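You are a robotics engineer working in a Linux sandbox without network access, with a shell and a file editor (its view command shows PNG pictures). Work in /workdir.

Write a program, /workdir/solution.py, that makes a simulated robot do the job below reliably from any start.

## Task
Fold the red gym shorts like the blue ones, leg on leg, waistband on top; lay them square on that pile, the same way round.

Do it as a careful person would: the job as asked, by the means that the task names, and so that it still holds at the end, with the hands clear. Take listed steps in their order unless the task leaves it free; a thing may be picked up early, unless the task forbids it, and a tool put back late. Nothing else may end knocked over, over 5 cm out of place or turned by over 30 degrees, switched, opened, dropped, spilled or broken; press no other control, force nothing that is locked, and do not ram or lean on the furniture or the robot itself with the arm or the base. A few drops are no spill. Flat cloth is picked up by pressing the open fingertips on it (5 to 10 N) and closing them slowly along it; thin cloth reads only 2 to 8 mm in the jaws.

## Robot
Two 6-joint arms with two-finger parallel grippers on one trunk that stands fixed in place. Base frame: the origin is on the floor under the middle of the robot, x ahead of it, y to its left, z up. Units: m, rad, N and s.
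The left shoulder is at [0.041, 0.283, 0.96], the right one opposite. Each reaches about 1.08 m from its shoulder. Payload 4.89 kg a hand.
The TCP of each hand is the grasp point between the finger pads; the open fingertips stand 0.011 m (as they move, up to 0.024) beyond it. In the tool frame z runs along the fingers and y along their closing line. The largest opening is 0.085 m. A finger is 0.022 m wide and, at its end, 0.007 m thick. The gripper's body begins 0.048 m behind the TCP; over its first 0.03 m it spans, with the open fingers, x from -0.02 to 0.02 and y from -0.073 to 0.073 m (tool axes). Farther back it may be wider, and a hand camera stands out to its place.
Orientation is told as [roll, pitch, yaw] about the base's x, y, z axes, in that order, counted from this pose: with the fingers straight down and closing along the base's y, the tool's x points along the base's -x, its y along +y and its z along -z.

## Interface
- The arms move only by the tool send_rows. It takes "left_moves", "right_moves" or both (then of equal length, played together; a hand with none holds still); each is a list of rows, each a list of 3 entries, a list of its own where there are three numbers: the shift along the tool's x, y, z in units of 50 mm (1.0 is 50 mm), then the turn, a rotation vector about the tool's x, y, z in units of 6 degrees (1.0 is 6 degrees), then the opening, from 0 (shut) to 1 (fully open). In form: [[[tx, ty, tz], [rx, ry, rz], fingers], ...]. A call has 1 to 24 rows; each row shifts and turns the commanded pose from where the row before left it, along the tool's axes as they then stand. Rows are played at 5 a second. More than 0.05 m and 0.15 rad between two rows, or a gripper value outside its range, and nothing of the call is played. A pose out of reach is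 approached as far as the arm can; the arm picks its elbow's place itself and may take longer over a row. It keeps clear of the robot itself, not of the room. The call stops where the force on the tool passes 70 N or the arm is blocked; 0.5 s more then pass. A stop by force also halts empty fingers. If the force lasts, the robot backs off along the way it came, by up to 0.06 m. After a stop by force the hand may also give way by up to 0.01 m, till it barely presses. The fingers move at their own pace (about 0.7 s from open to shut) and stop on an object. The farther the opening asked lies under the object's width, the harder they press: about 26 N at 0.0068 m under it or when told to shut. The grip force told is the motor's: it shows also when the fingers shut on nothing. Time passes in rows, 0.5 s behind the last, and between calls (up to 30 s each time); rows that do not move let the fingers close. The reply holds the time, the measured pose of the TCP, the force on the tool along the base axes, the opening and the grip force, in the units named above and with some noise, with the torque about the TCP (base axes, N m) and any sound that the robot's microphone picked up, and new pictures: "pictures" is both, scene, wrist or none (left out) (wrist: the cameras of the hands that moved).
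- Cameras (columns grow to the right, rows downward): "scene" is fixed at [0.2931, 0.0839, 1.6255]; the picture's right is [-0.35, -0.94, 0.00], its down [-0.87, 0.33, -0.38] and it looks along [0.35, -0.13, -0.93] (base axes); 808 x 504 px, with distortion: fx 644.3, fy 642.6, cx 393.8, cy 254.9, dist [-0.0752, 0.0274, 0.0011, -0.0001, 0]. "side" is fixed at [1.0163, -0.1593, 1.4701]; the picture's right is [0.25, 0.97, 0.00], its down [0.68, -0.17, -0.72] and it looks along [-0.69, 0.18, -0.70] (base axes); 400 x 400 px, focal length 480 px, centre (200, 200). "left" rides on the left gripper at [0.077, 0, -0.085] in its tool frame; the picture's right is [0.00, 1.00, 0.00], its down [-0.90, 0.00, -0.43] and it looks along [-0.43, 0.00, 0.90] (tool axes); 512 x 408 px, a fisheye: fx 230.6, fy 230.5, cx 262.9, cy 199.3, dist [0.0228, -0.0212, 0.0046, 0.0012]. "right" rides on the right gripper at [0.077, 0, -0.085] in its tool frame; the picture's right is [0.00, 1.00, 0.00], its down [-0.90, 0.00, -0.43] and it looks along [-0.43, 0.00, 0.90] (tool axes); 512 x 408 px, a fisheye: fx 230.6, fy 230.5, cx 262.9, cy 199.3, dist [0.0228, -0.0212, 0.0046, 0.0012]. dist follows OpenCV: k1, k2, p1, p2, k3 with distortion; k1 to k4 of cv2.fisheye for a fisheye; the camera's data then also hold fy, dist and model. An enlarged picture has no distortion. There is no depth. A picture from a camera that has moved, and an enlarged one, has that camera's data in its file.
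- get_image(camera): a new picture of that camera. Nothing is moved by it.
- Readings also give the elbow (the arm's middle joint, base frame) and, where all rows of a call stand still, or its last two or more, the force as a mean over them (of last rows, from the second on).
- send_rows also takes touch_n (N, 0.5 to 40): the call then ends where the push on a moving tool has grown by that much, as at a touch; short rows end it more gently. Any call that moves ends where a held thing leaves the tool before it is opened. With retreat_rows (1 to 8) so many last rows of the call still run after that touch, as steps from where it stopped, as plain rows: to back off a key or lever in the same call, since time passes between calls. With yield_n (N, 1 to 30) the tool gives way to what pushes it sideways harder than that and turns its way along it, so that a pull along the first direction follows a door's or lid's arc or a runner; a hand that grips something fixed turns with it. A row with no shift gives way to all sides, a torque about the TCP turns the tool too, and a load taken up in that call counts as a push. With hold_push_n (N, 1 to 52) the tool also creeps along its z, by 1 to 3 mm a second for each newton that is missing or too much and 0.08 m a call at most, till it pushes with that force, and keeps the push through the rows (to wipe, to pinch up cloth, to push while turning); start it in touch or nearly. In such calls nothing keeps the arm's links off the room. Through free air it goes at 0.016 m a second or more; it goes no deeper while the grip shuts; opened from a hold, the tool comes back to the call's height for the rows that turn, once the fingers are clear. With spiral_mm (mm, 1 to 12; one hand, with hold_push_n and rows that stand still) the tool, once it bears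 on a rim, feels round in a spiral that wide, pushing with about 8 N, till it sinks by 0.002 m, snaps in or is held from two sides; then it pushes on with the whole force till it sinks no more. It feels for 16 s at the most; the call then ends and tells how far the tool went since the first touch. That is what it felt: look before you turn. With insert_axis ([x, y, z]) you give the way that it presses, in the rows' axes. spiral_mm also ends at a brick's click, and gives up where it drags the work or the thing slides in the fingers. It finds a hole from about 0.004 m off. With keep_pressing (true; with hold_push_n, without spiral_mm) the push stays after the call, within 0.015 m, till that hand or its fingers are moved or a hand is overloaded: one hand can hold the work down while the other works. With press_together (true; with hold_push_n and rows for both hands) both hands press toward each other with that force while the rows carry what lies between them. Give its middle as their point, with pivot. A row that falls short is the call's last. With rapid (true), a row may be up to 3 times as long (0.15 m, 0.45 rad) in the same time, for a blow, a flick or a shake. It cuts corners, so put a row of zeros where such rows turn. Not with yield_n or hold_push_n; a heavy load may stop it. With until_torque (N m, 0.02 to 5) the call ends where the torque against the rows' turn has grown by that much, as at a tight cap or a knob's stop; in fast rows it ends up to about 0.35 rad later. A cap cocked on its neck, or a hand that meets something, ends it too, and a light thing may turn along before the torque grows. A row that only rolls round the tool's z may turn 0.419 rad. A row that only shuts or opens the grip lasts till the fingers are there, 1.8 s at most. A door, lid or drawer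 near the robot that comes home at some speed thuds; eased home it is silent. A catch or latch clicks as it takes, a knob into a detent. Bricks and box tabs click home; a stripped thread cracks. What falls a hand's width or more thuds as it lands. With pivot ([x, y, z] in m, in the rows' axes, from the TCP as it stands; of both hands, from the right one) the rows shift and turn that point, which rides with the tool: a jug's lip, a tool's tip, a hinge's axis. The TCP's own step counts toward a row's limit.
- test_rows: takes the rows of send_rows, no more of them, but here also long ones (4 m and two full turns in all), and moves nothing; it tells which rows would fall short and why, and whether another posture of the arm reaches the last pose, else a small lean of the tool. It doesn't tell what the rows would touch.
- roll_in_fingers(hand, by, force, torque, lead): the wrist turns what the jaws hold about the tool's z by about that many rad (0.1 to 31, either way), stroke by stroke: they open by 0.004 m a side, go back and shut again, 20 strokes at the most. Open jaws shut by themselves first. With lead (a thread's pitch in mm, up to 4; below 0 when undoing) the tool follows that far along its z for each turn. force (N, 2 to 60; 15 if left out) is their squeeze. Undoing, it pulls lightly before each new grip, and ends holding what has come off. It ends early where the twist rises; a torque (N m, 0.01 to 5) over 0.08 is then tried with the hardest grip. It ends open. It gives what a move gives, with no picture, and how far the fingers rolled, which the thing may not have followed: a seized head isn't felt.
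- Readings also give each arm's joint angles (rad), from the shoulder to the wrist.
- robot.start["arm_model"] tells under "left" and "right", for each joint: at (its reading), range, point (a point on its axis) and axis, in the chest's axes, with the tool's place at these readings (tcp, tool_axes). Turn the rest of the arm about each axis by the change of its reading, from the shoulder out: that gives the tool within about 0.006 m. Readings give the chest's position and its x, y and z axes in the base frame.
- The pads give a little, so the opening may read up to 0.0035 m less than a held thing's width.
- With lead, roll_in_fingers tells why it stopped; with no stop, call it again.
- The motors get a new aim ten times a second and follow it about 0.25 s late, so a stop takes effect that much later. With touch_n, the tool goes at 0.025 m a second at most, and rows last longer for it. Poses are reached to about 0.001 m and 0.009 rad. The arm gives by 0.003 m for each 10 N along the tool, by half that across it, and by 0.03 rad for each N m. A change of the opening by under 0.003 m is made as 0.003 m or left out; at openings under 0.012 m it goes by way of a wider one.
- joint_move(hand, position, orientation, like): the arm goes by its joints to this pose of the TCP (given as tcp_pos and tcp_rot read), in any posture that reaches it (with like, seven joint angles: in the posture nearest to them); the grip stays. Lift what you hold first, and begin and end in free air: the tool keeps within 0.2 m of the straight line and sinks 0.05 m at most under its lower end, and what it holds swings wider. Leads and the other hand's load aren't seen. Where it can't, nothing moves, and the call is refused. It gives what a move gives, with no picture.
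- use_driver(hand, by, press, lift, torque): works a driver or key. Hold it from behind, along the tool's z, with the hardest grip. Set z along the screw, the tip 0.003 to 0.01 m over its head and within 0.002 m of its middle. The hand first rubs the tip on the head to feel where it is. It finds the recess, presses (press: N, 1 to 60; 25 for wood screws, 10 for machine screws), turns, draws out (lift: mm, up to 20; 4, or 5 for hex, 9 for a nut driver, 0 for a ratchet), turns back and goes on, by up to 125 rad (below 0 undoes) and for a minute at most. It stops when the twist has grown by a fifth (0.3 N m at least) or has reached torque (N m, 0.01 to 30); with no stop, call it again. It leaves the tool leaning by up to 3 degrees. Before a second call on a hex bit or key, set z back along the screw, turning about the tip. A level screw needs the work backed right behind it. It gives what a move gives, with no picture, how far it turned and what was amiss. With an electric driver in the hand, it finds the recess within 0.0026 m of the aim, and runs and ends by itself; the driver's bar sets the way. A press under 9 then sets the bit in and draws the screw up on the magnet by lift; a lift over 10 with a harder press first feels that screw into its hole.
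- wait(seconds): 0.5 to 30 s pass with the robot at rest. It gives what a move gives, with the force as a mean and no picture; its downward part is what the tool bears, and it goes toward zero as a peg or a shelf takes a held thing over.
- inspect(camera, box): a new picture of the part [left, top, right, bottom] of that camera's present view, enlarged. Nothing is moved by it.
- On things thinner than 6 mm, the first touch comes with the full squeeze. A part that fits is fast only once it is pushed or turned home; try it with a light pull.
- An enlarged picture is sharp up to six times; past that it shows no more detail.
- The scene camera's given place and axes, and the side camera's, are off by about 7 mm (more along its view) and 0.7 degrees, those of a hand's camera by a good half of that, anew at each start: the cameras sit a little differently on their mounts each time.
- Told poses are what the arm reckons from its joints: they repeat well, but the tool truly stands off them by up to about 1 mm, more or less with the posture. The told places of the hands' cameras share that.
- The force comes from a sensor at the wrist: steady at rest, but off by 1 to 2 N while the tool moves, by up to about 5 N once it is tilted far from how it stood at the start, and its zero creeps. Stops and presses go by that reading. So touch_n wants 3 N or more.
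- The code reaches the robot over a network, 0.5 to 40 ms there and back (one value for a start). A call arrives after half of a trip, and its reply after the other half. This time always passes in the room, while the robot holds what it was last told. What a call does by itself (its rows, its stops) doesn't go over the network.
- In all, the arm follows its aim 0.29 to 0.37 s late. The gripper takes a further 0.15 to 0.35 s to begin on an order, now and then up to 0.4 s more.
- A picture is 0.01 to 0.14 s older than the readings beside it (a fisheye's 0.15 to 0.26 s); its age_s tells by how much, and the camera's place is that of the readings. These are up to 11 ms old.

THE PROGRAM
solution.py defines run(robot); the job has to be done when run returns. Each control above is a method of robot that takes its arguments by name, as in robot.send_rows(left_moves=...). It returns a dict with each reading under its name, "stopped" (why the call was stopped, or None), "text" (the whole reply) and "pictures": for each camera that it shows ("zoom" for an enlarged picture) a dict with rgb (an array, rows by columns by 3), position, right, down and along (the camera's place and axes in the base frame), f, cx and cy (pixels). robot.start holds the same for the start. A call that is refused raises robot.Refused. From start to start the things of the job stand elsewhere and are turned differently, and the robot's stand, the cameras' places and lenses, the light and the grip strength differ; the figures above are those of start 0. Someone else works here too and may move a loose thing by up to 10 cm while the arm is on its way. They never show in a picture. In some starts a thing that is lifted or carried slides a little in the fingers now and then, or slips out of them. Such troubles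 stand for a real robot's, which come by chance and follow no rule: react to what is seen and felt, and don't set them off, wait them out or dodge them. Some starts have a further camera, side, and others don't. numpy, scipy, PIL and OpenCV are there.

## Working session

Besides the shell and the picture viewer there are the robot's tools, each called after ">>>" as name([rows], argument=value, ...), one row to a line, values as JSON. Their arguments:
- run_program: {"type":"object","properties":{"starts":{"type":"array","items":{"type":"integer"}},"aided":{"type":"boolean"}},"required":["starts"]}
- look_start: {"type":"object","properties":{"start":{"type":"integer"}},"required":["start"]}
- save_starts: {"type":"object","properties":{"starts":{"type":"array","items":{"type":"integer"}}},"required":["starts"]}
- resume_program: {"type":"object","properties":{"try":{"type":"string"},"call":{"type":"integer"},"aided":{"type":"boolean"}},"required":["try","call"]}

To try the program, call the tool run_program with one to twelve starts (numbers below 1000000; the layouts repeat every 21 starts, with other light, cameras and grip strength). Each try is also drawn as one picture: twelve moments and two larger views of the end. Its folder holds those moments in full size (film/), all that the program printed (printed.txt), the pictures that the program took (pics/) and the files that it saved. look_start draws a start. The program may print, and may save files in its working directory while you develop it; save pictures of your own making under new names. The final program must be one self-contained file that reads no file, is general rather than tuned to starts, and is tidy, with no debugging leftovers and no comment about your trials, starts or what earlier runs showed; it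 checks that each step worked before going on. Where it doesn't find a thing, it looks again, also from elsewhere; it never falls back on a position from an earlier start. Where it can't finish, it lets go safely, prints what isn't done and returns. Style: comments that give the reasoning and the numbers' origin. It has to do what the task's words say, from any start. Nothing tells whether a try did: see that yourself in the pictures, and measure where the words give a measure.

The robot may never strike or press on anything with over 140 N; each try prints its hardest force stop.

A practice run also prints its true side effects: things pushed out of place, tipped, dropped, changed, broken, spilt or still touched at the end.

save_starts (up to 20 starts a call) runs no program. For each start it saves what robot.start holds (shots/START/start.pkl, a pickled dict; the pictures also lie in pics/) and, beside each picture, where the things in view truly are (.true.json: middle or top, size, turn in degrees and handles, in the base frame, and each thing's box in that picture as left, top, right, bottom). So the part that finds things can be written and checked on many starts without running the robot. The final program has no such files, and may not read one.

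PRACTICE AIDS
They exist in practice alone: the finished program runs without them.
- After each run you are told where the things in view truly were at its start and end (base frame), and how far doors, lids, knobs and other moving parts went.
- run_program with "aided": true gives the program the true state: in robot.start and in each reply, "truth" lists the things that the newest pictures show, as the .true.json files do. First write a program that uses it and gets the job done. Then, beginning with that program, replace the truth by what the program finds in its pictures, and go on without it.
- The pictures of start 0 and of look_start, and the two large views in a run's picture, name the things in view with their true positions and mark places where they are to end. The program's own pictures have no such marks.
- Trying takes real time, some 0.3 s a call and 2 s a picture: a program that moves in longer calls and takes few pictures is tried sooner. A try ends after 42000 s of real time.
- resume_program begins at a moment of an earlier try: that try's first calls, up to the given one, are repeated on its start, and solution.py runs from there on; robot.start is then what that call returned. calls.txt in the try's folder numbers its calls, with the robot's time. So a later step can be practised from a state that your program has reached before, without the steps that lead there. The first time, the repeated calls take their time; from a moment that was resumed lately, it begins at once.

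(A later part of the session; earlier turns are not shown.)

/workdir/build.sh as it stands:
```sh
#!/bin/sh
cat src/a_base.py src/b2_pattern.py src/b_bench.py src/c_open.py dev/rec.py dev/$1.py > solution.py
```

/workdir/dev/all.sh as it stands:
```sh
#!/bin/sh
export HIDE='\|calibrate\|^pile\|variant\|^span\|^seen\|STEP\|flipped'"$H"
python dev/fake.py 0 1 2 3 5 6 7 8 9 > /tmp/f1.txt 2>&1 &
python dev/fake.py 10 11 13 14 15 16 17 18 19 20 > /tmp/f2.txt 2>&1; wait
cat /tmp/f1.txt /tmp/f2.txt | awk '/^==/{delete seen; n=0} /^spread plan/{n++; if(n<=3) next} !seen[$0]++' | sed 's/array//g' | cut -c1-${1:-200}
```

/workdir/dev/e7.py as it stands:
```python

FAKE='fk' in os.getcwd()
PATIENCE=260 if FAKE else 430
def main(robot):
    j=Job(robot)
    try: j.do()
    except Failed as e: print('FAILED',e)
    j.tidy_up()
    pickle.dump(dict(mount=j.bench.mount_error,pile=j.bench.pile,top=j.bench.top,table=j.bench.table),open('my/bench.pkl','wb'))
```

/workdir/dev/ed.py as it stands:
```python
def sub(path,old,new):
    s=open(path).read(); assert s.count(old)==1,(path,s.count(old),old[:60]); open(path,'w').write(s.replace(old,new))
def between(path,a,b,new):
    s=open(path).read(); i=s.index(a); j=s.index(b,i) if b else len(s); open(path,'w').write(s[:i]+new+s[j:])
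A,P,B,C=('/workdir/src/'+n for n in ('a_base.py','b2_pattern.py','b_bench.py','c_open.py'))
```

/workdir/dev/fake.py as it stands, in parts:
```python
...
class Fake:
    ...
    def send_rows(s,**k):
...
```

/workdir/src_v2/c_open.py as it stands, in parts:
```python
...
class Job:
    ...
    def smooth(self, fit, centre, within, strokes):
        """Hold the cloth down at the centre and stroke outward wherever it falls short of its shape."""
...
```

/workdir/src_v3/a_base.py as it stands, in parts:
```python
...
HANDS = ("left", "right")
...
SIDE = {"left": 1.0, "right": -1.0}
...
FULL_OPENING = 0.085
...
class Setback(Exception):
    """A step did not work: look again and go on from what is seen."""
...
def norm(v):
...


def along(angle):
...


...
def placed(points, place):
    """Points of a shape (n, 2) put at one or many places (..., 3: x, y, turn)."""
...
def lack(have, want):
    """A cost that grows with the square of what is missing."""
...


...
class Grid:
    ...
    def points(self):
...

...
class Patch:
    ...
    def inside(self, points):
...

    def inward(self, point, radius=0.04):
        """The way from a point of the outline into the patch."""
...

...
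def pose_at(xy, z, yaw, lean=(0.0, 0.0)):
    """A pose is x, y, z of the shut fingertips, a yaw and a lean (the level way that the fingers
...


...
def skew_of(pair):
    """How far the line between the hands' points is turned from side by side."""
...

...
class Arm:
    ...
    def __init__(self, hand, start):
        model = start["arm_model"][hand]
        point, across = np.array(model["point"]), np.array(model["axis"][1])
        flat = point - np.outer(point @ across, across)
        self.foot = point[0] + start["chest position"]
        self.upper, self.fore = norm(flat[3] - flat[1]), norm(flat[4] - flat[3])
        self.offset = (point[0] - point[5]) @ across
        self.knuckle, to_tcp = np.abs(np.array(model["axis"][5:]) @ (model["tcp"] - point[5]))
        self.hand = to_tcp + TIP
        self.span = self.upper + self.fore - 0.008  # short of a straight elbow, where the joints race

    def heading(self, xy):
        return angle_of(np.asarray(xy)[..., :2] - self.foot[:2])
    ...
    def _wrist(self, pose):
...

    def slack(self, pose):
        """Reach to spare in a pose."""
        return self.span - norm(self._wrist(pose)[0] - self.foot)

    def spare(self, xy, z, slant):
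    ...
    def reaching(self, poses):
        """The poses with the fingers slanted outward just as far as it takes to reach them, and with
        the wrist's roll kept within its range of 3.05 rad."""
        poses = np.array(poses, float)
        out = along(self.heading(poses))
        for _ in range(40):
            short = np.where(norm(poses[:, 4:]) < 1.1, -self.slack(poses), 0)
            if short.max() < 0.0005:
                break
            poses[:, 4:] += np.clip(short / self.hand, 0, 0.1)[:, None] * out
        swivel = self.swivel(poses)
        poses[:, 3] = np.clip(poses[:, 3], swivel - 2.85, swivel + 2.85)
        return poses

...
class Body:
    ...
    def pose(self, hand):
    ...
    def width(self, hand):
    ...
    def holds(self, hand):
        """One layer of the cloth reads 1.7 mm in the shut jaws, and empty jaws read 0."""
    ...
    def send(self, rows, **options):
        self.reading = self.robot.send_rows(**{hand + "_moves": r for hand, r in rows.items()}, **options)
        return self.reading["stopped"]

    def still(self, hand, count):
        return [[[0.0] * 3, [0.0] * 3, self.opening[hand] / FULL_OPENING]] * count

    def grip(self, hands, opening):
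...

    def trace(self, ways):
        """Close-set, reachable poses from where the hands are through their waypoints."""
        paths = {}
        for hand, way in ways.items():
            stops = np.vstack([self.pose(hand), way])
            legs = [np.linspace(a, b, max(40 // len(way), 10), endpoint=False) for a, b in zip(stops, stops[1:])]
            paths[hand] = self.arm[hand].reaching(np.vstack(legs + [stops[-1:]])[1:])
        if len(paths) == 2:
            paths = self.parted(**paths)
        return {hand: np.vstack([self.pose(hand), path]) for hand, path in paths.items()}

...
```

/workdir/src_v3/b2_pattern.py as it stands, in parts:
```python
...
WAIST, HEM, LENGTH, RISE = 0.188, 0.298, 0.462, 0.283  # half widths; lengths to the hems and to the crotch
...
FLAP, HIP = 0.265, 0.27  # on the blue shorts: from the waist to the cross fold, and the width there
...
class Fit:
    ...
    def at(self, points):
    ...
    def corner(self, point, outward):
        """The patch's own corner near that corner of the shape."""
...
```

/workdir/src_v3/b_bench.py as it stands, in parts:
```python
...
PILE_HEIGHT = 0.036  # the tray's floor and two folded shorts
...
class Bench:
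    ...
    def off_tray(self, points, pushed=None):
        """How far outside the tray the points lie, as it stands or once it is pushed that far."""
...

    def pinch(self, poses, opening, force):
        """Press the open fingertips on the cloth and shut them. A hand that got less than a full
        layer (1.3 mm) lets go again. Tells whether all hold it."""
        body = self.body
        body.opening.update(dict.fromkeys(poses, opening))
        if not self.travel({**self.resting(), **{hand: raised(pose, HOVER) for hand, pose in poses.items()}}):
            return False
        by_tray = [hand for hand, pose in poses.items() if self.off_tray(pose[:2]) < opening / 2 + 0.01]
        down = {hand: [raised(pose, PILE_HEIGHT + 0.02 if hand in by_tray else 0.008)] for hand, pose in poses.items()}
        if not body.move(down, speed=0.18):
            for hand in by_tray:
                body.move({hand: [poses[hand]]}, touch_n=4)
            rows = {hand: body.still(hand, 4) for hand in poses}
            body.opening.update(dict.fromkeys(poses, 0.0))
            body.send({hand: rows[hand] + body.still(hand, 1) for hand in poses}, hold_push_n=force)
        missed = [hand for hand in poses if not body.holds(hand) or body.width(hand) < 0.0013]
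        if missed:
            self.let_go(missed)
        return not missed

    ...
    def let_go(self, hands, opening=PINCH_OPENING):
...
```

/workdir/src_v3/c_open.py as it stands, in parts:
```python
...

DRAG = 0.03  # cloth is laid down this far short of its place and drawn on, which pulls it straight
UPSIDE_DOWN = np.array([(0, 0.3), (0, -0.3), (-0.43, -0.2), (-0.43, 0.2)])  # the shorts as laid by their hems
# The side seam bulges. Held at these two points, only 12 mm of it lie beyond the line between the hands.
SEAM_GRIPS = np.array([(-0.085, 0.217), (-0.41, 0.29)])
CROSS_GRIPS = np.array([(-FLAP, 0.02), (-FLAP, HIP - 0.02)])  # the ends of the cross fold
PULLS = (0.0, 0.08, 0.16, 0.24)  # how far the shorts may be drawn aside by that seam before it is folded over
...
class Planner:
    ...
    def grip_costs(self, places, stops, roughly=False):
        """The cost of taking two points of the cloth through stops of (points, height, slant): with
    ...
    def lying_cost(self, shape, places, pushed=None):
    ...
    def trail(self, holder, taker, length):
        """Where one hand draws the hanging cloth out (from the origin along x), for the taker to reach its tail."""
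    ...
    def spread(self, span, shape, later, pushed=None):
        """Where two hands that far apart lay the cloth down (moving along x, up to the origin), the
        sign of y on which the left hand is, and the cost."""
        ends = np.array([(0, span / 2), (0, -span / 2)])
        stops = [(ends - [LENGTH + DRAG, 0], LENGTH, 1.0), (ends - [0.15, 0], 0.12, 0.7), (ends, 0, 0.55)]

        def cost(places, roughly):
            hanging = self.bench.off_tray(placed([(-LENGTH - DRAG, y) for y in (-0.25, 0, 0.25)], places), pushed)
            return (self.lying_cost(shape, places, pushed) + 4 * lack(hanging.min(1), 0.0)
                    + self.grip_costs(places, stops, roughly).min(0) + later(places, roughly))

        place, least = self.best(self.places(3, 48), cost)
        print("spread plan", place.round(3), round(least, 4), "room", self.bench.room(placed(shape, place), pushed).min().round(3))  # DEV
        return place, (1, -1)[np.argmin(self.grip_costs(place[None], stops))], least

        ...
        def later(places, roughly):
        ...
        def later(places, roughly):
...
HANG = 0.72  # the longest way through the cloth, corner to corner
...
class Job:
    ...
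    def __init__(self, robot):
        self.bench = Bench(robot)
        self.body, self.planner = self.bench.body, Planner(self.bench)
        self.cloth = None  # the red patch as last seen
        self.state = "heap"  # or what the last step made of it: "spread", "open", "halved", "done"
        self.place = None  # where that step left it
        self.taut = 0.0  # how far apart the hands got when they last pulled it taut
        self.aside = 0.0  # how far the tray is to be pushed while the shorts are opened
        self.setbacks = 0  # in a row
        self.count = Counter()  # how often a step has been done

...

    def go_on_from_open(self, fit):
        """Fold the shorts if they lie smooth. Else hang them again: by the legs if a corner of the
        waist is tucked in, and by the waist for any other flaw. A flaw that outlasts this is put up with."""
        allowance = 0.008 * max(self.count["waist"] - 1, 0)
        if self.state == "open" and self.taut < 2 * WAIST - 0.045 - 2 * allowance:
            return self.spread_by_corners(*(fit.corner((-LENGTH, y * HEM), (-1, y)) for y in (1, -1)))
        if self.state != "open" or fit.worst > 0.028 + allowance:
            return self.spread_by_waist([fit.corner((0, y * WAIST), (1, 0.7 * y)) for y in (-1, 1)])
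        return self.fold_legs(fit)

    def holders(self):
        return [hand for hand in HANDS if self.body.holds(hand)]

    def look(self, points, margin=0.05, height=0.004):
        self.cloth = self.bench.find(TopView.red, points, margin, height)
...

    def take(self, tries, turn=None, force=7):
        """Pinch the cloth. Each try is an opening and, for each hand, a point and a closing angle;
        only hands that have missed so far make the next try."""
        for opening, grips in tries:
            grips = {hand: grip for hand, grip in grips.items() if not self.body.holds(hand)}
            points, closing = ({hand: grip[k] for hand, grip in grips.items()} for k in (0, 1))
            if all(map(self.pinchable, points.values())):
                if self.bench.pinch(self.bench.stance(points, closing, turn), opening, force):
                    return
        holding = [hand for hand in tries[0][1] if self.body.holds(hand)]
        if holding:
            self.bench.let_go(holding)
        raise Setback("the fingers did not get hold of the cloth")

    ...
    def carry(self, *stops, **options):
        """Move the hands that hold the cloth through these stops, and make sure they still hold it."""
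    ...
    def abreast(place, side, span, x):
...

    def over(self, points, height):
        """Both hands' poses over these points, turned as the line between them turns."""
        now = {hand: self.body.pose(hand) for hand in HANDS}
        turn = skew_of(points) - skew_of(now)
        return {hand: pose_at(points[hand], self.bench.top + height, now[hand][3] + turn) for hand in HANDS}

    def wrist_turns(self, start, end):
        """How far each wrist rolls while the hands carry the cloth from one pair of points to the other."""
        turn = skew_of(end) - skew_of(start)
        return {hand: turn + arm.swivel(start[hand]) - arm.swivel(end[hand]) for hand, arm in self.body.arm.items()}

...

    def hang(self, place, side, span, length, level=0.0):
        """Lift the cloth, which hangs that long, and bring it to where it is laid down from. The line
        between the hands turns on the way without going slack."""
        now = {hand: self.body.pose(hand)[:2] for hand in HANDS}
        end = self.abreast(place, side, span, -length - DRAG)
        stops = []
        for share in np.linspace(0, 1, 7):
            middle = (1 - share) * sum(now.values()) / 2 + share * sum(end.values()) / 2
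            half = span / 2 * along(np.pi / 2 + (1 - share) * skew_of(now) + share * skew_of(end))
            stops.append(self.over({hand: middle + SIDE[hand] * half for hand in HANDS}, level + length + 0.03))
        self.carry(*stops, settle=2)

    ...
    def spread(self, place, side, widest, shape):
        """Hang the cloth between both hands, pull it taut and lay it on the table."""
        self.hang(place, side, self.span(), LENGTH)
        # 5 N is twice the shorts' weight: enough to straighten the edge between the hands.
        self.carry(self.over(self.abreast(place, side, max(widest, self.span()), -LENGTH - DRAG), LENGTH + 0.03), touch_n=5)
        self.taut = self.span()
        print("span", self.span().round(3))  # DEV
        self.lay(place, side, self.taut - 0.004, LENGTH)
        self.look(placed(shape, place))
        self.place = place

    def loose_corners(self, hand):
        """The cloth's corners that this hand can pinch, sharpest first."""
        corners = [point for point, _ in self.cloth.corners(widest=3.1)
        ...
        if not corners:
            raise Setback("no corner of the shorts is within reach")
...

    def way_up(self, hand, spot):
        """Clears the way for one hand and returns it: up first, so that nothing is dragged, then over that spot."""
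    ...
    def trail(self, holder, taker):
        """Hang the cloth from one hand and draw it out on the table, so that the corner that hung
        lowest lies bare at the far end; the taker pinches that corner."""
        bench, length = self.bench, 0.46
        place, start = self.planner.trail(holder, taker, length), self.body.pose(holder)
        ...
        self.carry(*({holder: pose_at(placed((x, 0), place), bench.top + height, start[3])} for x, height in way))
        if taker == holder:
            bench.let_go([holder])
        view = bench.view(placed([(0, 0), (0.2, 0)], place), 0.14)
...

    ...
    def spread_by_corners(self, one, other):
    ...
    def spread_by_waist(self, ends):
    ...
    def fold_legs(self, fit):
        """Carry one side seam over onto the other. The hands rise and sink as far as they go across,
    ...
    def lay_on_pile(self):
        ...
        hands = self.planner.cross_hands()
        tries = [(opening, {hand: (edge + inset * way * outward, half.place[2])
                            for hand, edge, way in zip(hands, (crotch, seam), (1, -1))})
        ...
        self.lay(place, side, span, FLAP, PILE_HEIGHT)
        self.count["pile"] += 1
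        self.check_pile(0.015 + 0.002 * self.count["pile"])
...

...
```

```bash
cd /workdir && python3 - <<'E'
exec(open('/workdir/dev/ed.py').read())
sub(A,'''        self.span = self.upper + self.fore - 0.008  # short of a straight elbow, where the joints race
''','''        self.span = self.upper + self.fore - 0.008  # short of a straight elbow, where the joints race
        self.folded = 0.18  # any nearer, and the wrist meets the shoulder's housing
''')
sub(A,'''    def slack(self, pose):
        """Reach to spare in a pose."""
        return self.span - norm(self._wrist(pose)[0] - self.foot)
''','''    def _stretch(self, pose):
        return norm(self._wrist(pose)[0] - self.foot)

    def slack(self, pose):
        """Reach to spare in a pose, outward or inward."""
        stretch = self._stretch(pose)
        return np.minimum(self.span - stretch, stretch - self.folded)
''')
sub(A,'''        """The poses with the fingers slanted outward just as far as it takes to reach them, and with
        the wrist's roll kept within its range of 3.05 rad."""''','''        """The poses with the fingers slanted just as far as it takes to reach them, and with the
        wrist's roll kept within its range of 3.05 rad."""''')
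sub(A,'''            short = np.where(norm(poses[:, 4:]) < 1.1, -self.slack(poses), 0)
            if short.max() < 0.0005:
                break
            poses[:, 4:] += np.clip(short / self.hand, 0, 0.1)[:, None] * out
''','''            stretch = self._stretch(poses)
            short = (norm(poses[:, 4:]) < 1.1) * (stretch - np.clip(stretch, self.folded, self.span))
            if np.abs(short).max() < 0.0005:
                break
            poses[:, 4:] += np.clip(short / self.hand, -0.1, 0.1)[:, None] * out
''')
sub(A,'''        self.reading = self.robot.send_rows(**{hand + "_moves": r for hand, r in rows.items()}, **options)
''','''        try:
            self.reading = self.robot.send_rows(**{hand + "_moves": r for hand, r in rows.items()}, **options)
        except self.robot.Refused as refusal:
            raise Setback(f"a move was refused ({refusal})") from refusal
''')
# slow closing, least width
sub(B,'''    def pinch(self, poses, opening, force):
        """Press the open fingertips on the cloth and shut them. A hand that got less than a full
        layer (1.3 mm) lets go again. Tells whether all hold it."""''','''    def pinch(self, poses, opening, force, layers):
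        """Press the open fingertips on the cloth and shut them slowly. A hand that got fewer than so
        many layers (of 1.3 mm at the least) lets go again. Tells whether all hold it."""''')
sub(B,'''            rows = {hand: body.still(hand, 4) for hand in poses}
            body.opening.update(dict.fromkeys(poses, 0.0))
            body.send({hand: rows[hand] + body.still(hand, 1) for hand in poses}, hold_push_n=force)
        missed = [hand for hand in poses if not body.holds(hand) or body.width(hand) < 0.0013]''','''            body.grip(poses, *[opening] * 3, *np.arange(opening, 0.015, -0.01), 0.0, hold_push_n=force)
        missed = [hand for hand in poses if not body.holds(hand) or body.width(hand) < 0.0013 * layers]''')
between(A,'    def still(self, hand, count):','    def trace(','''    def grip(self, hands, *openings, **options):
        """Set the fingers to these openings, a row for each."""
        rows = [[[0.0] * 3, [0.0] * 3, float(opening / FULL_OPENING)] for opening in openings]
        self.opening.update(dict.fromkeys(hands, openings[-1]))
        self.send(dict.fromkeys(hands, rows), **options)

''')
sub(C,'def take(self, tries, turn=None, force=7):','def take(self, tries, turn=None, force=7, layers=1):')
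sub(C,'opening, force):\n                    return','opening, force, layers):\n                    return')
# fling
sub(C,'''DRAG = 0.03  # cloth is laid down this far short of its place and drawn on, which pulls it straight
''','''DRAG = 0.03  # cloth is laid down this far short of its place and drawn on, which pulls it straight
# Lowered plumb, cloth buckles and tucks its lower edge in. So it is swung out first, as one spreads a
# tablecloth: the back stroke takes 0.4 s, near half the hanging shorts' period, and they land slanting.
SWING, SWING_SPEED, SWING_END = 0.27, 0.65, -0.41
''')
between(C,'        stops = [(ends - [LENGTH + DRAG, 0], LENGTH, 1.0)','        place, least = self.best','''        stops = [(ends + [SWING_END, 0], LENGTH + 0.05, 0.9), (ends - [0.15, 0], 0.12, 0.7), (ends, 0, 0.55)]

        def cost(places, roughly):
            landing = self.bench.off_tray(placed([(-LENGTH - 0.08, y) for y in (-0.25, 0, 0.25)], places), pushed)
            return (self.lying_cost(shape, places, pushed) + lack(landing.min(1), 0.0)
                    + self.grip_costs(places, stops, roughly).min(0) + later(places, roughly))

''')
between(C,'    def over(self, points, height):','    def wrist_turns','''    def over(self, points, height, lean=(0.0, 0.0)):
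        """Both hands' poses over these points, turned as the line between them turns."""
        now = {hand: self.body.pose(hand) for hand in HANDS}
        turn = skew_of(points) - skew_of(now)
        return {hand: pose_at(points[hand], self.bench.top + height, now[hand][3] + turn, lean) for hand in HANDS}

''')
between(C,'    def hang(self, place','    def loose_corners','''    def hang(self, end, height):
        """Lift the cloth and bring the hands over these points. The line between them turns on the
        way without going slack."""
        now, stops = {hand: self.body.pose(hand)[:2] for hand in HANDS}, []
        for share in np.linspace(0, 1, 7):
            middle = (1 - share) * sum(now.values()) / 2 + share * sum(end.values()) / 2
            half = norm(end["left"] - end["right"]) / 2 * along(np.pi / 2 + (1 - share) * skew_of(now) + share * skew_of(end))
            stops.append(self.over({hand: middle + SIDE[hand] * half for hand in HANDS}, height))
        self.carry(*stops, settle=2)

    # ---- opening the shorts out

    def spread(self, place, side, widest, shape):
        """Hang the cloth between both hands, pull it taut, swing it out and lay it on the table."""
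        start, height = SWING_END + SWING, 0.07 - shape[:, 0].min()
        self.hang(self.abreast(place, side, self.span(), start), height)
        # 5 N is twice the shorts' weight: enough to straighten the edge between the hands.
        self.carry(self.over(self.abreast(place, side, max(widest, self.span()), start), height), touch_n=5)
        self.taut = self.span()
        print("span", self.span().round(3))  # DEV
        way = ((start - 0.03, height), (SWING_END, height), (SWING_END, height - 0.06), (-0.06, 0.035), (-0.02, 0.013))
        stops = [self.over(self.abreast(place, side, 0.98 * self.taut, x), z) for x, z in way]
        self.carry(*stops[:-1], speed=SWING_SPEED)
        self.carry(stops[-1])
        self.bench.let_go(HANDS)
        self.look(placed(shape, place))
        self.place = place

''')
between(C,'        bench, length = self.bench, 0.46','        if taker == holder:\n            bench.let_go','''        bench, (length, low) = self.bench, (0.55, 0.09) if taker == holder else (0.46, 0.3)
        place, yaw = self.planner.trail(holder, taker, length), self.body.pose(holder)[3]
        self.carry(*({holder: pose} for pose in self.way_up(holder, placed((SWING, 0), place))), settle=2)
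        self.carry(*({holder: pose_at(placed((x, 0), place), bench.top + height, yaw)}
                     for x, height in ((0, HANG), (0, HANG - 0.06), (length, low))), speed=SWING_SPEED)
''')
between(C,'        tries = [(opening, {hand: (edge + inset * way * outward','        self.count["pile"] += 1','''        # The lower leg's pleat lies inside the upper one's, so it takes a wide pinch to get it between the pads.
        tries = [(opening, {hand: (edge + inset * way * outward, half.place[2])
                            for hand, edge, way in zip(hands, (crotch, seam), (1, -1))})
                 for opening, inset in ((0.07, 0.025), (FULL_OPENING, 0.035))]
        place = np.r_[placed((-FLAP, bench.side * HIP / 2), bench.pile), bench.pile[2] + np.pi]
        side = bench.side * SIDE[hands[0]]
        turn = self.wrist_turns(dict(zip(hands, (crotch, seam))), self.abreast(place, side, HIP, 0))
        self.take(tries, turn, force=10, layers=4)
        span = self.span() + 0.004
        self.hang(self.abreast(place, side, span, -FLAP - DRAG), PILE_HEIGHT + FLAP + 0.02)
        # The hands go forward as far as they sink, and tip the pleat in their jaws forward, the way it is to fall.
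        way = ((0.06 - FLAP, FLAP - 0.09, 0.0), (-0.07, 0.04, 0.4), (-0.03, 0.022, 0.6))
        self.carry(*(self.over(self.abreast(place, side, span, x), PILE_HEIGHT + height, -slant * along(place[2]))
                     for x, height, slant in way), speed=0.2)
        bench.let_go(HANDS)
''')
between(C,'    def go_on_from_open','    def holders','''    def go_on_from_open(self, fit):
        """Fold the shorts if they lie smooth. Else hang them again: by the legs if the waist is turned
        in (its corners are rounded by 0.02 m anyway), and by the waist for any other flaw. A small flaw
        that outlasts this is put up with."""
        within = 0.033 + 0.005 * max(self.count["waist"] - 1, 0)
        turned_in = -self.cloth.inside(fit.at(np.linspace((0, -WAIST), (0, WAIST), 9))).min()
        print("waist", turned_in.round(3))  # DEV
        if turned_in > within:
            return self.spread_by_corners(*(fit.corner((-LENGTH, y * HEM), (-1, y)) for y in (1, -1)))
        if self.state != "open" or fit.worst > within:
            return self.spread_by_waist([fit.corner((0, y * WAIST), (1, 0.7 * y)) for y in (-1, 1)])
        return self.fold_legs(fit)

''')
sub(C,'''        self.taut = 0.0  # how far apart the hands got when they last pulled it taut
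''','')
sub(C,'''        self.taut = self.span()
''','')
sub(C,'0.98 * self.taut, x)','0.98 * self.span(), x)')
E
grep -n 'still(' src/*.py; ./build.sh e7; H='\|^spread plan\|^lay plans\|^push\|^waist' dev/all.sh
```

```text
== 0 22.5
Going back a step: the fingers did not get hold of the cloth.
fold ('left', 'right') 0.16 0.7 [[-0.001, -0.0], [-0.001, 0.0]]
FAILED the shorts would not come out neatly folded
#175 t=301.7 w=23 ti
== 1 48.1
fold ('left', 'right') 0.08 0.7 [[0.0, 0.0], [-0.0, 0.0]]
Going back a step: the fingers did not get hold of the cloth.
FAILED the shorts would not come out neatly folded
#169 t=296.9 w=48 ti
== 2 30.6
fold ('left', 'right') 0.24 0.7 [[0.0, 0.0], [-0.0, 0.0]]
slid [0.582 0.112 3.012] [0.999 0.001 0.003]
Going back a step: the fingers did not get hold of the cloth.
FAILED the shorts would not come out neatly folded
#162 t=283.1 w=31 ti
== 3 33.6
fold ('left', 'right') 0.24 0.7 [[-0.0, 0.0], [-0.0, 0.0]]
Going back a step: the fingers did not get hold of the cloth.
FAILED the shorts would not come out neatly folded
#157 t=274.9 w=34 ti
== 5 36.7
fold ('left', 'right') 0.0 0.7 [[-0.001, 0.001], [-0.0, 0.002]]
slid [ 0.437 -0.391  2.877] [0.997 0.001 0.003]
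Going back a step: the fingers did not get hold of the cloth.
FAILED the shorts would not come out neatly folded
#165 t=292.2 w=37 ti
== 6 33.8
fold ('left', 'right') 0.24 0.7 [[-0.0, -0.0], [-0.0, 0.0]]
Going back a step: the fingers did not get hold of the cloth.
FAILED the shorts would not come out neatly folded
#164 t=288.1 w=34 ti
== 7 33.8
fold ('right', 'left') 0.0 0.7 [[-0.001, 0.002], [-0.001, 0.004]]
Going back a step: the fingers did not get hold of the cloth.
FAILED the shorts would not come out neatly folded
#170 t=288.7 w=34 ti
== 8 31.8
fold ('right', 'left') 0.0 0.7 [[-0.0, 0.001], [-0.0, 0.002]]
slid [0.438 0.064 3.01 ] [0.999 0.001 0.003]
Going back a step: the fingers did not get hold of the cloth.
FAILED the shorts would not come out neatly folded
#164 t=287.7 w=32 ti
== 9 31.3
fold ('left', 'right') 0.16 0.7 [[-0.001, 0.0], [-0.001, -0.0]]
slid [0.509 0.113 2.877] [0.998 0.001 0.003]
Going back a step: the fingers did not get hold of the cloth.
FAILED the shorts would not come out neatly folded
#160 t=284.5 w=31 ti
== 10 32.9
fold ('right', 'left') 0.16 0.7 [[0.001, 0.0], [0.0, 0.0]]
Going back a step: the fingers did not get hold of the cloth.
FAILED the shorts would not come out neatly folded
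#169 t=290.6 w=33 ti
== 11 37.7
fold ('right', 'left') 0.0 0.7 [[-0.001, 0.002], [-0.001, 0.003]]
Going back a step: the fingers did not get hold of the cloth.
FAILED the shorts would not come out neatly folded
#151 t=267.3 w=38 ti
== 13 33.6
fold ('right', 'left') 0.0 0.7 [[-0.0, 0.001], [-0.0, 0.002]]
slid [0.462 0.04  3.011] [0.999 0.001 0.003]
Going back a step: the fingers did not get hold of the cloth.
FAILED the shorts would not come out neatly folded
#165 t=294.0 w=34 ti
== 14 32.5
fold ('right', 'left') 0.0 0.7 [[0.0, 0.002], [0.0, 0.002]]
Going back a step: the fingers did not get hold of the cloth.
FAILED the shorts would not come out neatly folded
#171 t=301.8 w=32 ti
== 15 39.3
fold ('left', 'right') 0.08 0.7 [[-0.001, 0.0], [-0.001, -0.0]]
Going back a step: the fingers did not get hold of the cloth.
FAILED the shorts would not come out neatly folded
#149 t=264.9 w=39 ti
== 16 37.7
fold ('right', 'left') 0.0 0.7 [[-0.0, 0.001], [-0.0, 0.002]]
Going back a step: the fingers did not get hold of the cloth.
FAILED the shorts would not come out neatly folded
#171 t=297.6 w=38 ti
== 17 43.6
fold ('left', 'right') 0.0 0.7 [[-0.0, 0.002], [-0.0, 0.003]]
Going back a step: the fingers did not get hold of the cloth.
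FAILED the shorts would not come out neatly folded
#169 t=290.1 w=44 ti
== 18 33.9
fold ('right', 'left') 0.08 0.7 [[0.001, -0.0], [0.0, 0.0]]
slid [0.558 0.016 3.011] [0.999 0.001 0.003]
Going back a step: the fingers did not get hold of the cloth.
FAILED the shorts would not come out neatly folded
#163 t=287.2 w=34 ti
== 19 24.2
fold ('left', 'right') 0.08 0.7 [[-0.001, -0.0], [-0.0, -0.0]]
slid [0.655 0.185 1.306] [1.    0.001 0.003]
Going back a step: the fingers did not get hold of the cloth.
FAILED the shorts would not come out neatly folded
#154 t=272.3 w=24 ti
== 20 34.0
fold ('left', 'right') 0.0 0.7 [[-0.0, 0.001], [-0.0, 0.003]]
slid [ 0.533 -0.272  2.877] [0.998 0.001 0.003]
Going back a step: the fingers did not get hold of the cloth.
FAILED the shorts would not come out neatly folded
#164 t=288.1 w=34 ti
```

```bash
cd /workdir && sed -i 's/\.0045/.006/g' dev/fake.py && sed -i 's/else 430/else 400/' dev/e7.py && ./build.sh e7; H='\|^spread plan\|^lay plans\|^push\|^waist\|^fold\|^slid' dev/all.sh
```

```text
== 0 17.8
Going back a step: the fingers did not get hold of the cloth.
RES beyond fold,crotch,waist,seam [0.002 0.001 0.001 0.001] turn -0.001 [0.9933 0.0011 0.0031 0.    ]
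#127 t=219.0 w=18 ti
== 1 34.9
RES beyond fold,crotch,waist,seam [ 0.001  0.001  0.002 -0.001] turn -0.002 [0.9941 0.0012 0.0043 0.    ]
#110 t=196.4 w=35 ti
== 2 26.8
RES beyond fold,crotch,waist,seam [0.001 0.003 0.002 0.   ] turn -0.005 [0.9992 0.0012 0.0038 0.    ]
#141 t=256.4 w=27 ti
== 3 30.3
RES beyond fold,crotch,waist,seam [ 0.001  0.002  0.001 -0.001] turn -0.0 [0.9934 0.0012 0.0036 0.    ]
#112 t=195.1 w=30 ti
== 5 34.8
RES beyond fold,crotch,waist,seam [ 0.002  0.002  0.002 -0.001] turn 0.001 [0.9974 0.0012 0.0034 0.    ]
#120 t=216.6 w=35 ti
== 6 29.0
RES beyond fold,crotch,waist,seam [ 0.002  0.001  0.002 -0.002] turn -0.002 [0.996  0.0012 0.0041 0.    ]
#119 t=205.1 w=29 ti
== 7 30.2
RES beyond fold,crotch,waist,seam [ 0.001  0.001  0.001 -0.001] turn 0.002 [0.9981 0.0011 0.0027 0.    ]
#122 t=208.8 w=30 ti
== 8 29.5
RES beyond fold,crotch,waist,seam [ 0.002  0.002  0.001 -0.001] turn 0.0 [0.997  0.0011 0.0031 0.    ]
#119 t=208.5 w=30 ti
== 9 28.5
RES beyond fold,crotch,waist,seam [0.001 0.002 0.002 0.   ] turn -0.001 [0.9977 0.0012 0.0032 0.    ]
#115 t=207.1 w=28 ti
== 10 28.1
RES beyond fold,crotch,waist,seam [ 0.001  0.001  0.    -0.001] turn 0.001 [0.9933 0.0012 0.0036 0.    ]
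#120 t=206.6 w=28 ti
== 11 29.1
RES beyond fold,crotch,waist,seam [ 0.001  0.001  0.002 -0.001] turn 0.001 [0.9928 0.0012 0.0042 0.    ]
#95 t=167.5 w=29 tid
== 13 30.5
RES beyond fold,crotch,waist,seam [ 0.002  0.002  0.002 -0.001] turn -0.0 [1.0001 0.0013 0.0039 0.    ]
#119 t=214.1 w=30 ti
== 14 27.7
RES beyond fold,crotch,waist,seam [ 0.002  0.001  0.001 -0.   ] turn 0.0 [0.999  0.0011 0.0034 0.    ]
#125 t=221.5 w=28 ti
== 15 29.4
RES beyond fold,crotch,waist,seam [ 0.001  0.001  0.001 -0.   ] turn -0.001 [0.9952 0.0012 0.0026 0.    ]
#93 t=165.5 w=29 tid
== 16 28.4
RES beyond fold,crotch,waist,seam [ 0.001  0.001  0.002 -0.001] turn -0.002 [0.995  0.0012 0.0036 0.    ]
#111 t=195.0 w=28 ti
== 17 35.0
RES beyond fold,crotch,waist,seam [ 0.001  0.002  0.001 -0.   ] turn -0.002 [0.9973 0.0012 0.0029 0.    ]
#110 t=191.4 w=35 ti
== 18 33.1
RES beyond fold,crotch,waist,seam [ 0.002  0.002  0.002 -0.001] turn 0.002 [0.9966 0.0012 0.0042 0.    ]
#118 t=209.8 w=33 ti
== 19 18.4
RES beyond fold,crotch,waist,seam [ 0.001  0.001  0.003 -0.001] turn -0.001 [0.9948 0.0012 0.004  0.    ]
#100 t=179.1 w=18 ti
== 20 31.3
RES beyond fold,crotch,waist,seam [ 0.001  0.001  0.001 -0.001] turn -0.001 [0.9939 0.0012 0.0036 0.    ]
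#119 t=211.3 w=31 ti
```

>>> run_program(starts=[42,61,44,51,49,56,43,54,62,31,34,39], aided=true)

```text
start 42: the program ran to its end; ended at 254 s after 114 calls; force stops 0; side effects: none; picture: runs/021_start42/film.png
truly, at the start (base frame, m): red gym shorts middle [0.638, 0.086, 0.782], its own corners (two of the hem, then the upper outer ends) [[0.657, 0.047, 0.751], [0.751, 0.127, 0.751], [0.691, 0.214, 0.756], [0.572, 0.159, 0.752]], the middle of its top edge [0.683, 0.153, 0.751], 18% lying open
truly, at the end (base frame, m): red gym shorts middle [0.959, 0.403, 0.797], its own corners (two of the hem, then the upper outer ends) [[1.029, 0.547, 0.792], [1.003, 0.561, 0.793], [0.865, 0.538, 0.795], [0.885, 0.539, 0.808]], the middle of its top edge [0.76, 0.4, 0.809], 30% lying open

start 61: the program ran to its end; ended at 465 s after 177 calls; force stops 0; side effects: none; picture: runs/021_start61/film.png
truly, at the start (base frame, m): red gym shorts middle [0.613, 0.026, 0.782], its own corners (two of the hem, then the upper outer ends) [[0.62, -0.017, 0.751], [0.732, 0.035, 0.751], [0.697, 0.135, 0.756], [0.568, 0.113, 0.752]], the middle of its top edge [0.673, 0.079, 0.751], 18% lying open
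truly, at the end (base frame, m): red gym shorts middle [0.806, -0.086, 0.759], its own corners (two of the hem, then the upper outer ends) [[0.959, -0.335, 0.767], [0.782, 0.296, 0.764], [0.547, -0.079, 0.768], [0.8, -0.348, 0.769]], the middle of its top edge [0.669, -0.224, 0.751], 68% lying open

start 44: the program ran to its end; ended at 425 s after 170 calls; force stops 0; side effects: none; picture: runs/021_start44/film.png
truly, at the start (base frame, m): red gym shorts middle [0.778, 0.224, 0.782], its own corners (two of the hem, then the upper outer ends) [[0.822, 0.23, 0.751], [0.774, 0.344, 0.752], [0.673, 0.313, 0.756], [0.69, 0.183, 0.752]], the middle of its top edge [0.728, 0.286, 0.751], 19% lying open; folded blue shorts middle [0.635, 0.76, 0.778], turned 96.0 degrees; folded blue shorts middle [0.646, 0.762, 0.762], turned 95.0 degrees; linen tray middle [0.632, 0.756, 0.756], turned 95.0 degrees
truly, at the end (base frame, m): red gym shorts middle [0.815, 0.207, 0.757], its own corners (two of the hem, then the upper outer ends) [[1.044, 0.349, 0.779], [1.014, 0.357, 0.754], [0.586, 0.248, 0.753], [0.609, 0.243, 0.78]], the middle of its top edge [0.59, 0.067, 0.763], 47% lying open

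start 51: the program ran to its end; ended at 371 s after 150 calls; force stops 0; side effects: none; picture: runs/021_start51/film.png
truly, at the start (base frame, m): red gym shorts middle [0.746, 0.246, 0.782], its own corners (two of the hem, then the upper outer ends) [[0.789, 0.237, 0.751], [0.779, 0.361, 0.752], [0.673, 0.363, 0.756], [0.649, 0.234, 0.752]], the middle of its top edge [0.718, 0.32, 0.751], 19% lying open
truly, at the end (base frame, m): red gym shorts middle [0.683, 0.764, 0.797], its own corners (two of the hem, then the upper outer ends) [[0.632, 0.909, 0.787], [0.609, 0.918, 0.804], [0.523, 0.806, 0.79], [0.544, 0.816, 0.814]], the middle of its top edge [0.54, 0.632, 0.806], 29% lying open

start 49: the program ran to its end; ended at 427 s after 165 calls; force stops 0; side effects: none; picture: runs/021_start49/film.png
truly, at the start (base frame, m): red gym shorts middle [0.818, 0.172, 0.782], its own corners (two of the hem, then the upper outer ends) [[0.777, 0.184, 0.751], [0.773, 0.06, 0.751], [0.878, 0.047, 0.756], [0.916, 0.172, 0.752]], the middle of its top edge [0.839, 0.094, 0.751], 18% lying open
truly, at the end (base frame, m): red gym shorts middle [0.935, -0.36, 0.797], its own corners (two of the hem, then the upper outer ends) [[1.04, -0.511, 0.801], [1.02, -0.491, 0.788], [1.08, -0.385, 0.839], [1.064, -0.37, 0.816]], the middle of its top edge [1.064, -0.217, 0.806], 30% lying open

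start 56: the program ran to its end; ended at 293 s after 123 calls; force stops 0; side effects: none; picture: runs/021_start56/film.png
truly, at the start (base frame, m): red gym shorts middle [0.871, -0.212, 0.782], its own corners (two of the hem, then the upper outer ends) [[0.831, -0.193, 0.751], [0.808, -0.315, 0.751], [0.909, -0.345, 0.756], [0.967, -0.228, 0.752]], the middle of its top edge [0.878, -0.292, 0.751], 18% lying open
truly, at the end (base frame, m): red gym shorts middle [0.884, -0.63, 0.8], its own corners (two of the hem, then the upper outer ends) [[0.904, -0.692, 0.787], [0.991, -0.774, 0.783], [1.017, -0.666, 0.808], [1.026, -0.661, 0.82]], the middle of its top edge [1.02, -0.488, 0.81], 29% lying open

start 43: the program ran to its end; ended at 266 s after 106 calls; force stops 0; side effects: none; picture: runs/021_start43/film.png
truly, at the start (base frame, m): red gym shorts middle [0.828, -0.392, 0.782], its own corners (two of the hem, then the upper outer ends) [[0.872, -0.394, 0.751], [0.845, -0.273, 0.751], [0.74, -0.287, 0.756], [0.733, -0.417, 0.752]], the middle of its top edge [0.79, -0.322, 0.751], 19% lying open; folded blue shorts middle [0.653, 0.165, 0.778], turned 99.0 degrees; folded blue shorts middle [0.662, 0.17, 0.762], turned 97.0 degrees; linen tray middle [0.651, 0.161, 0.756], turned 98.0 degrees
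truly, at the end (base frame, m): red gym shorts middle [0.669, 0.15, 0.797], its own corners (two of the hem, then the upper outer ends) [[0.566, 0.289, 0.818], [0.616, 0.274, 0.788], [0.52, 0.181, 0.811], [0.513, 0.164, 0.798]], the middle of its top edge [0.54, -0.001, 0.803], 30% lying open

start 54: the program ran to its end; ended at 441 s after 168 calls; force stops 0; side effects: none; picture: runs/021_start54/film.png
truly, at the start (base frame, m): red gym shorts middle [0.798, -0.404, 0.782], its own corners (two of the hem, then the upper outer ends) [[0.842, -0.411, 0.751], [0.828, -0.288, 0.752], [0.723, -0.289, 0.756], [0.701, -0.418, 0.752]], the middle of its top edge [0.768, -0.33, 0.751], 18% lying open; folded blue shorts middle [0.641, 0.16, 0.778], turned 97.0 degrees; folded blue shorts middle [0.651, 0.163, 0.762], turned 95.0 degrees; linen tray middle [0.639, 0.156, 0.756], turned 96.0 degrees
truly, at the end (base frame, m): red gym shorts middle [0.724, -0.241, 0.787], its own corners (two of the hem, then the upper outer ends) [[0.791, -0.245, 0.751], [0.782, -0.227, 0.753], [0.698, -0.301, 0.799], [0.603, -0.292, 0.787]], the middle of its top edge [0.667, -0.254, 0.814], 23% lying open

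start 62: the program ran to its end; ended at 293 s after 115 calls; force stops 0; side effects: none; picture: runs/021_start62/film.png
truly, at the start (base frame, m): red gym shorts middle [0.764, -0.35, 0.782], its own corners (two of the hem, then the upper outer ends) [[0.808, -0.345, 0.751], [0.761, -0.23, 0.752], [0.659, -0.261, 0.756], [0.675, -0.39, 0.752]], the middle of its top edge [0.715, -0.287, 0.751], 19% lying open
truly, at the end (base frame, m): red gym shorts middle [0.698, 0.166, 0.799], its own corners (two of the hem, then the upper outer ends) [[0.673, 0.318, 0.787], [0.611, 0.339, 0.791], [0.564, 0.213, 0.808], [0.577, 0.217, 0.801]], the middle of its top edge [0.545, 0.036, 0.803], 30% lying open

start 31: the program ran to its end; ended at 447 s after 172 calls; force stops 0; side effects: none; picture: runs/021_start31/film.png
truly, at the start (base frame, m): red gym shorts middle [0.658, -0.013, 0.782], its own corners (two of the hem, then the upper outer ends) [[0.697, -0.032, 0.751], [0.721, 0.09, 0.751], [0.619, 0.119, 0.756], [0.561, 0.002, 0.752]], the middle of its top edge [0.651, 0.067, 0.751], 19% lying open; folded blue shorts middle [0.653, 0.598, 0.778], turned 84.0 degrees; folded blue shorts middle [0.664, 0.601, 0.762], turned 82.0 degrees; linen tray middle [0.65, 0.594, 0.756], turned 83.0 degrees
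truly, at the end (base frame, m): red gym shorts middle [0.675, 0.208, 0.757], its own corners (two of the hem, then the upper outer ends) [[0.897, -0.068, 0.765], [0.915, 0.458, 0.753], [0.506, 0.408, 0.753], [0.462, 0.058, 0.759]], the middle of its top edge [0.484, 0.22, 0.751], 81% lying open

start 34: the program ran to its end; ended at 432 s after 163 calls; force stops 0; side effects: none; picture: runs/021_start34/film.png
truly, at the start (base frame, m): red gym shorts middle [0.657, -0.016, 0.782], its own corners (two of the hem, then the upper outer ends) [[0.7, -0.014, 0.751], [0.66, 0.103, 0.751], [0.557, 0.079, 0.756], [0.565, -0.051, 0.752]], the middle of its top edge [0.611, 0.049, 0.751], 19% lying open; folded blue shorts middle [0.586, 0.51, 0.778], turned 93.0 degrees; folded blue shorts middle [0.595, 0.512, 0.762], turned 92.0 degrees; linen tray middle [0.583, 0.507, 0.756], turned 93.0 degrees
truly, at the end (base frame, m): red gym shorts middle [0.73, 0.191, 0.759], its own corners (two of the hem, then the upper outer ends) [[0.484, -0.065, 0.778], [1.025, 0.023, 0.758], [0.861, 0.441, 0.751], [0.534, 0.33, 0.753]], the middle of its top edge [0.708, 0.348, 0.754], 79% lying open; folded blue shorts middle [0.586, 0.521, 0.778], turned 94.0 degrees

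start 39: the program ran to its end; ended at 459 s after 185 calls; force stops 0; side effects: none; picture: runs/021_start39/film.png
truly, at the start (base frame, m): red gym shorts middle [0.737, 0.044, 0.782], its own corners (two of the hem, then the upper outer ends) [[0.772, 0.017, 0.751], [0.818, 0.133, 0.751], [0.724, 0.181, 0.756], [0.645, 0.077, 0.752]], the middle of its top edge [0.745, 0.123, 0.751], 19% lying open; folded blue shorts middle [0.701, 0.516, 0.778], turned 90.0 degrees; folded blue shorts middle [0.711, 0.517, 0.762], turned 88.0 degrees; linen tray middle [0.699, 0.512, 0.756], turned 89.0 degrees
truly, at the end (base frame, m): red gym shorts middle [0.721, 0.48, 0.797], its own corners (two of the hem, then the upper outer ends) [[0.67, 0.632, 0.789], [0.66, 0.61, 0.807], [0.567, 0.529, 0.798], [0.588, 0.541, 0.817]], the middle of its top edge [0.569, 0.359, 0.806], 30% lying open
```

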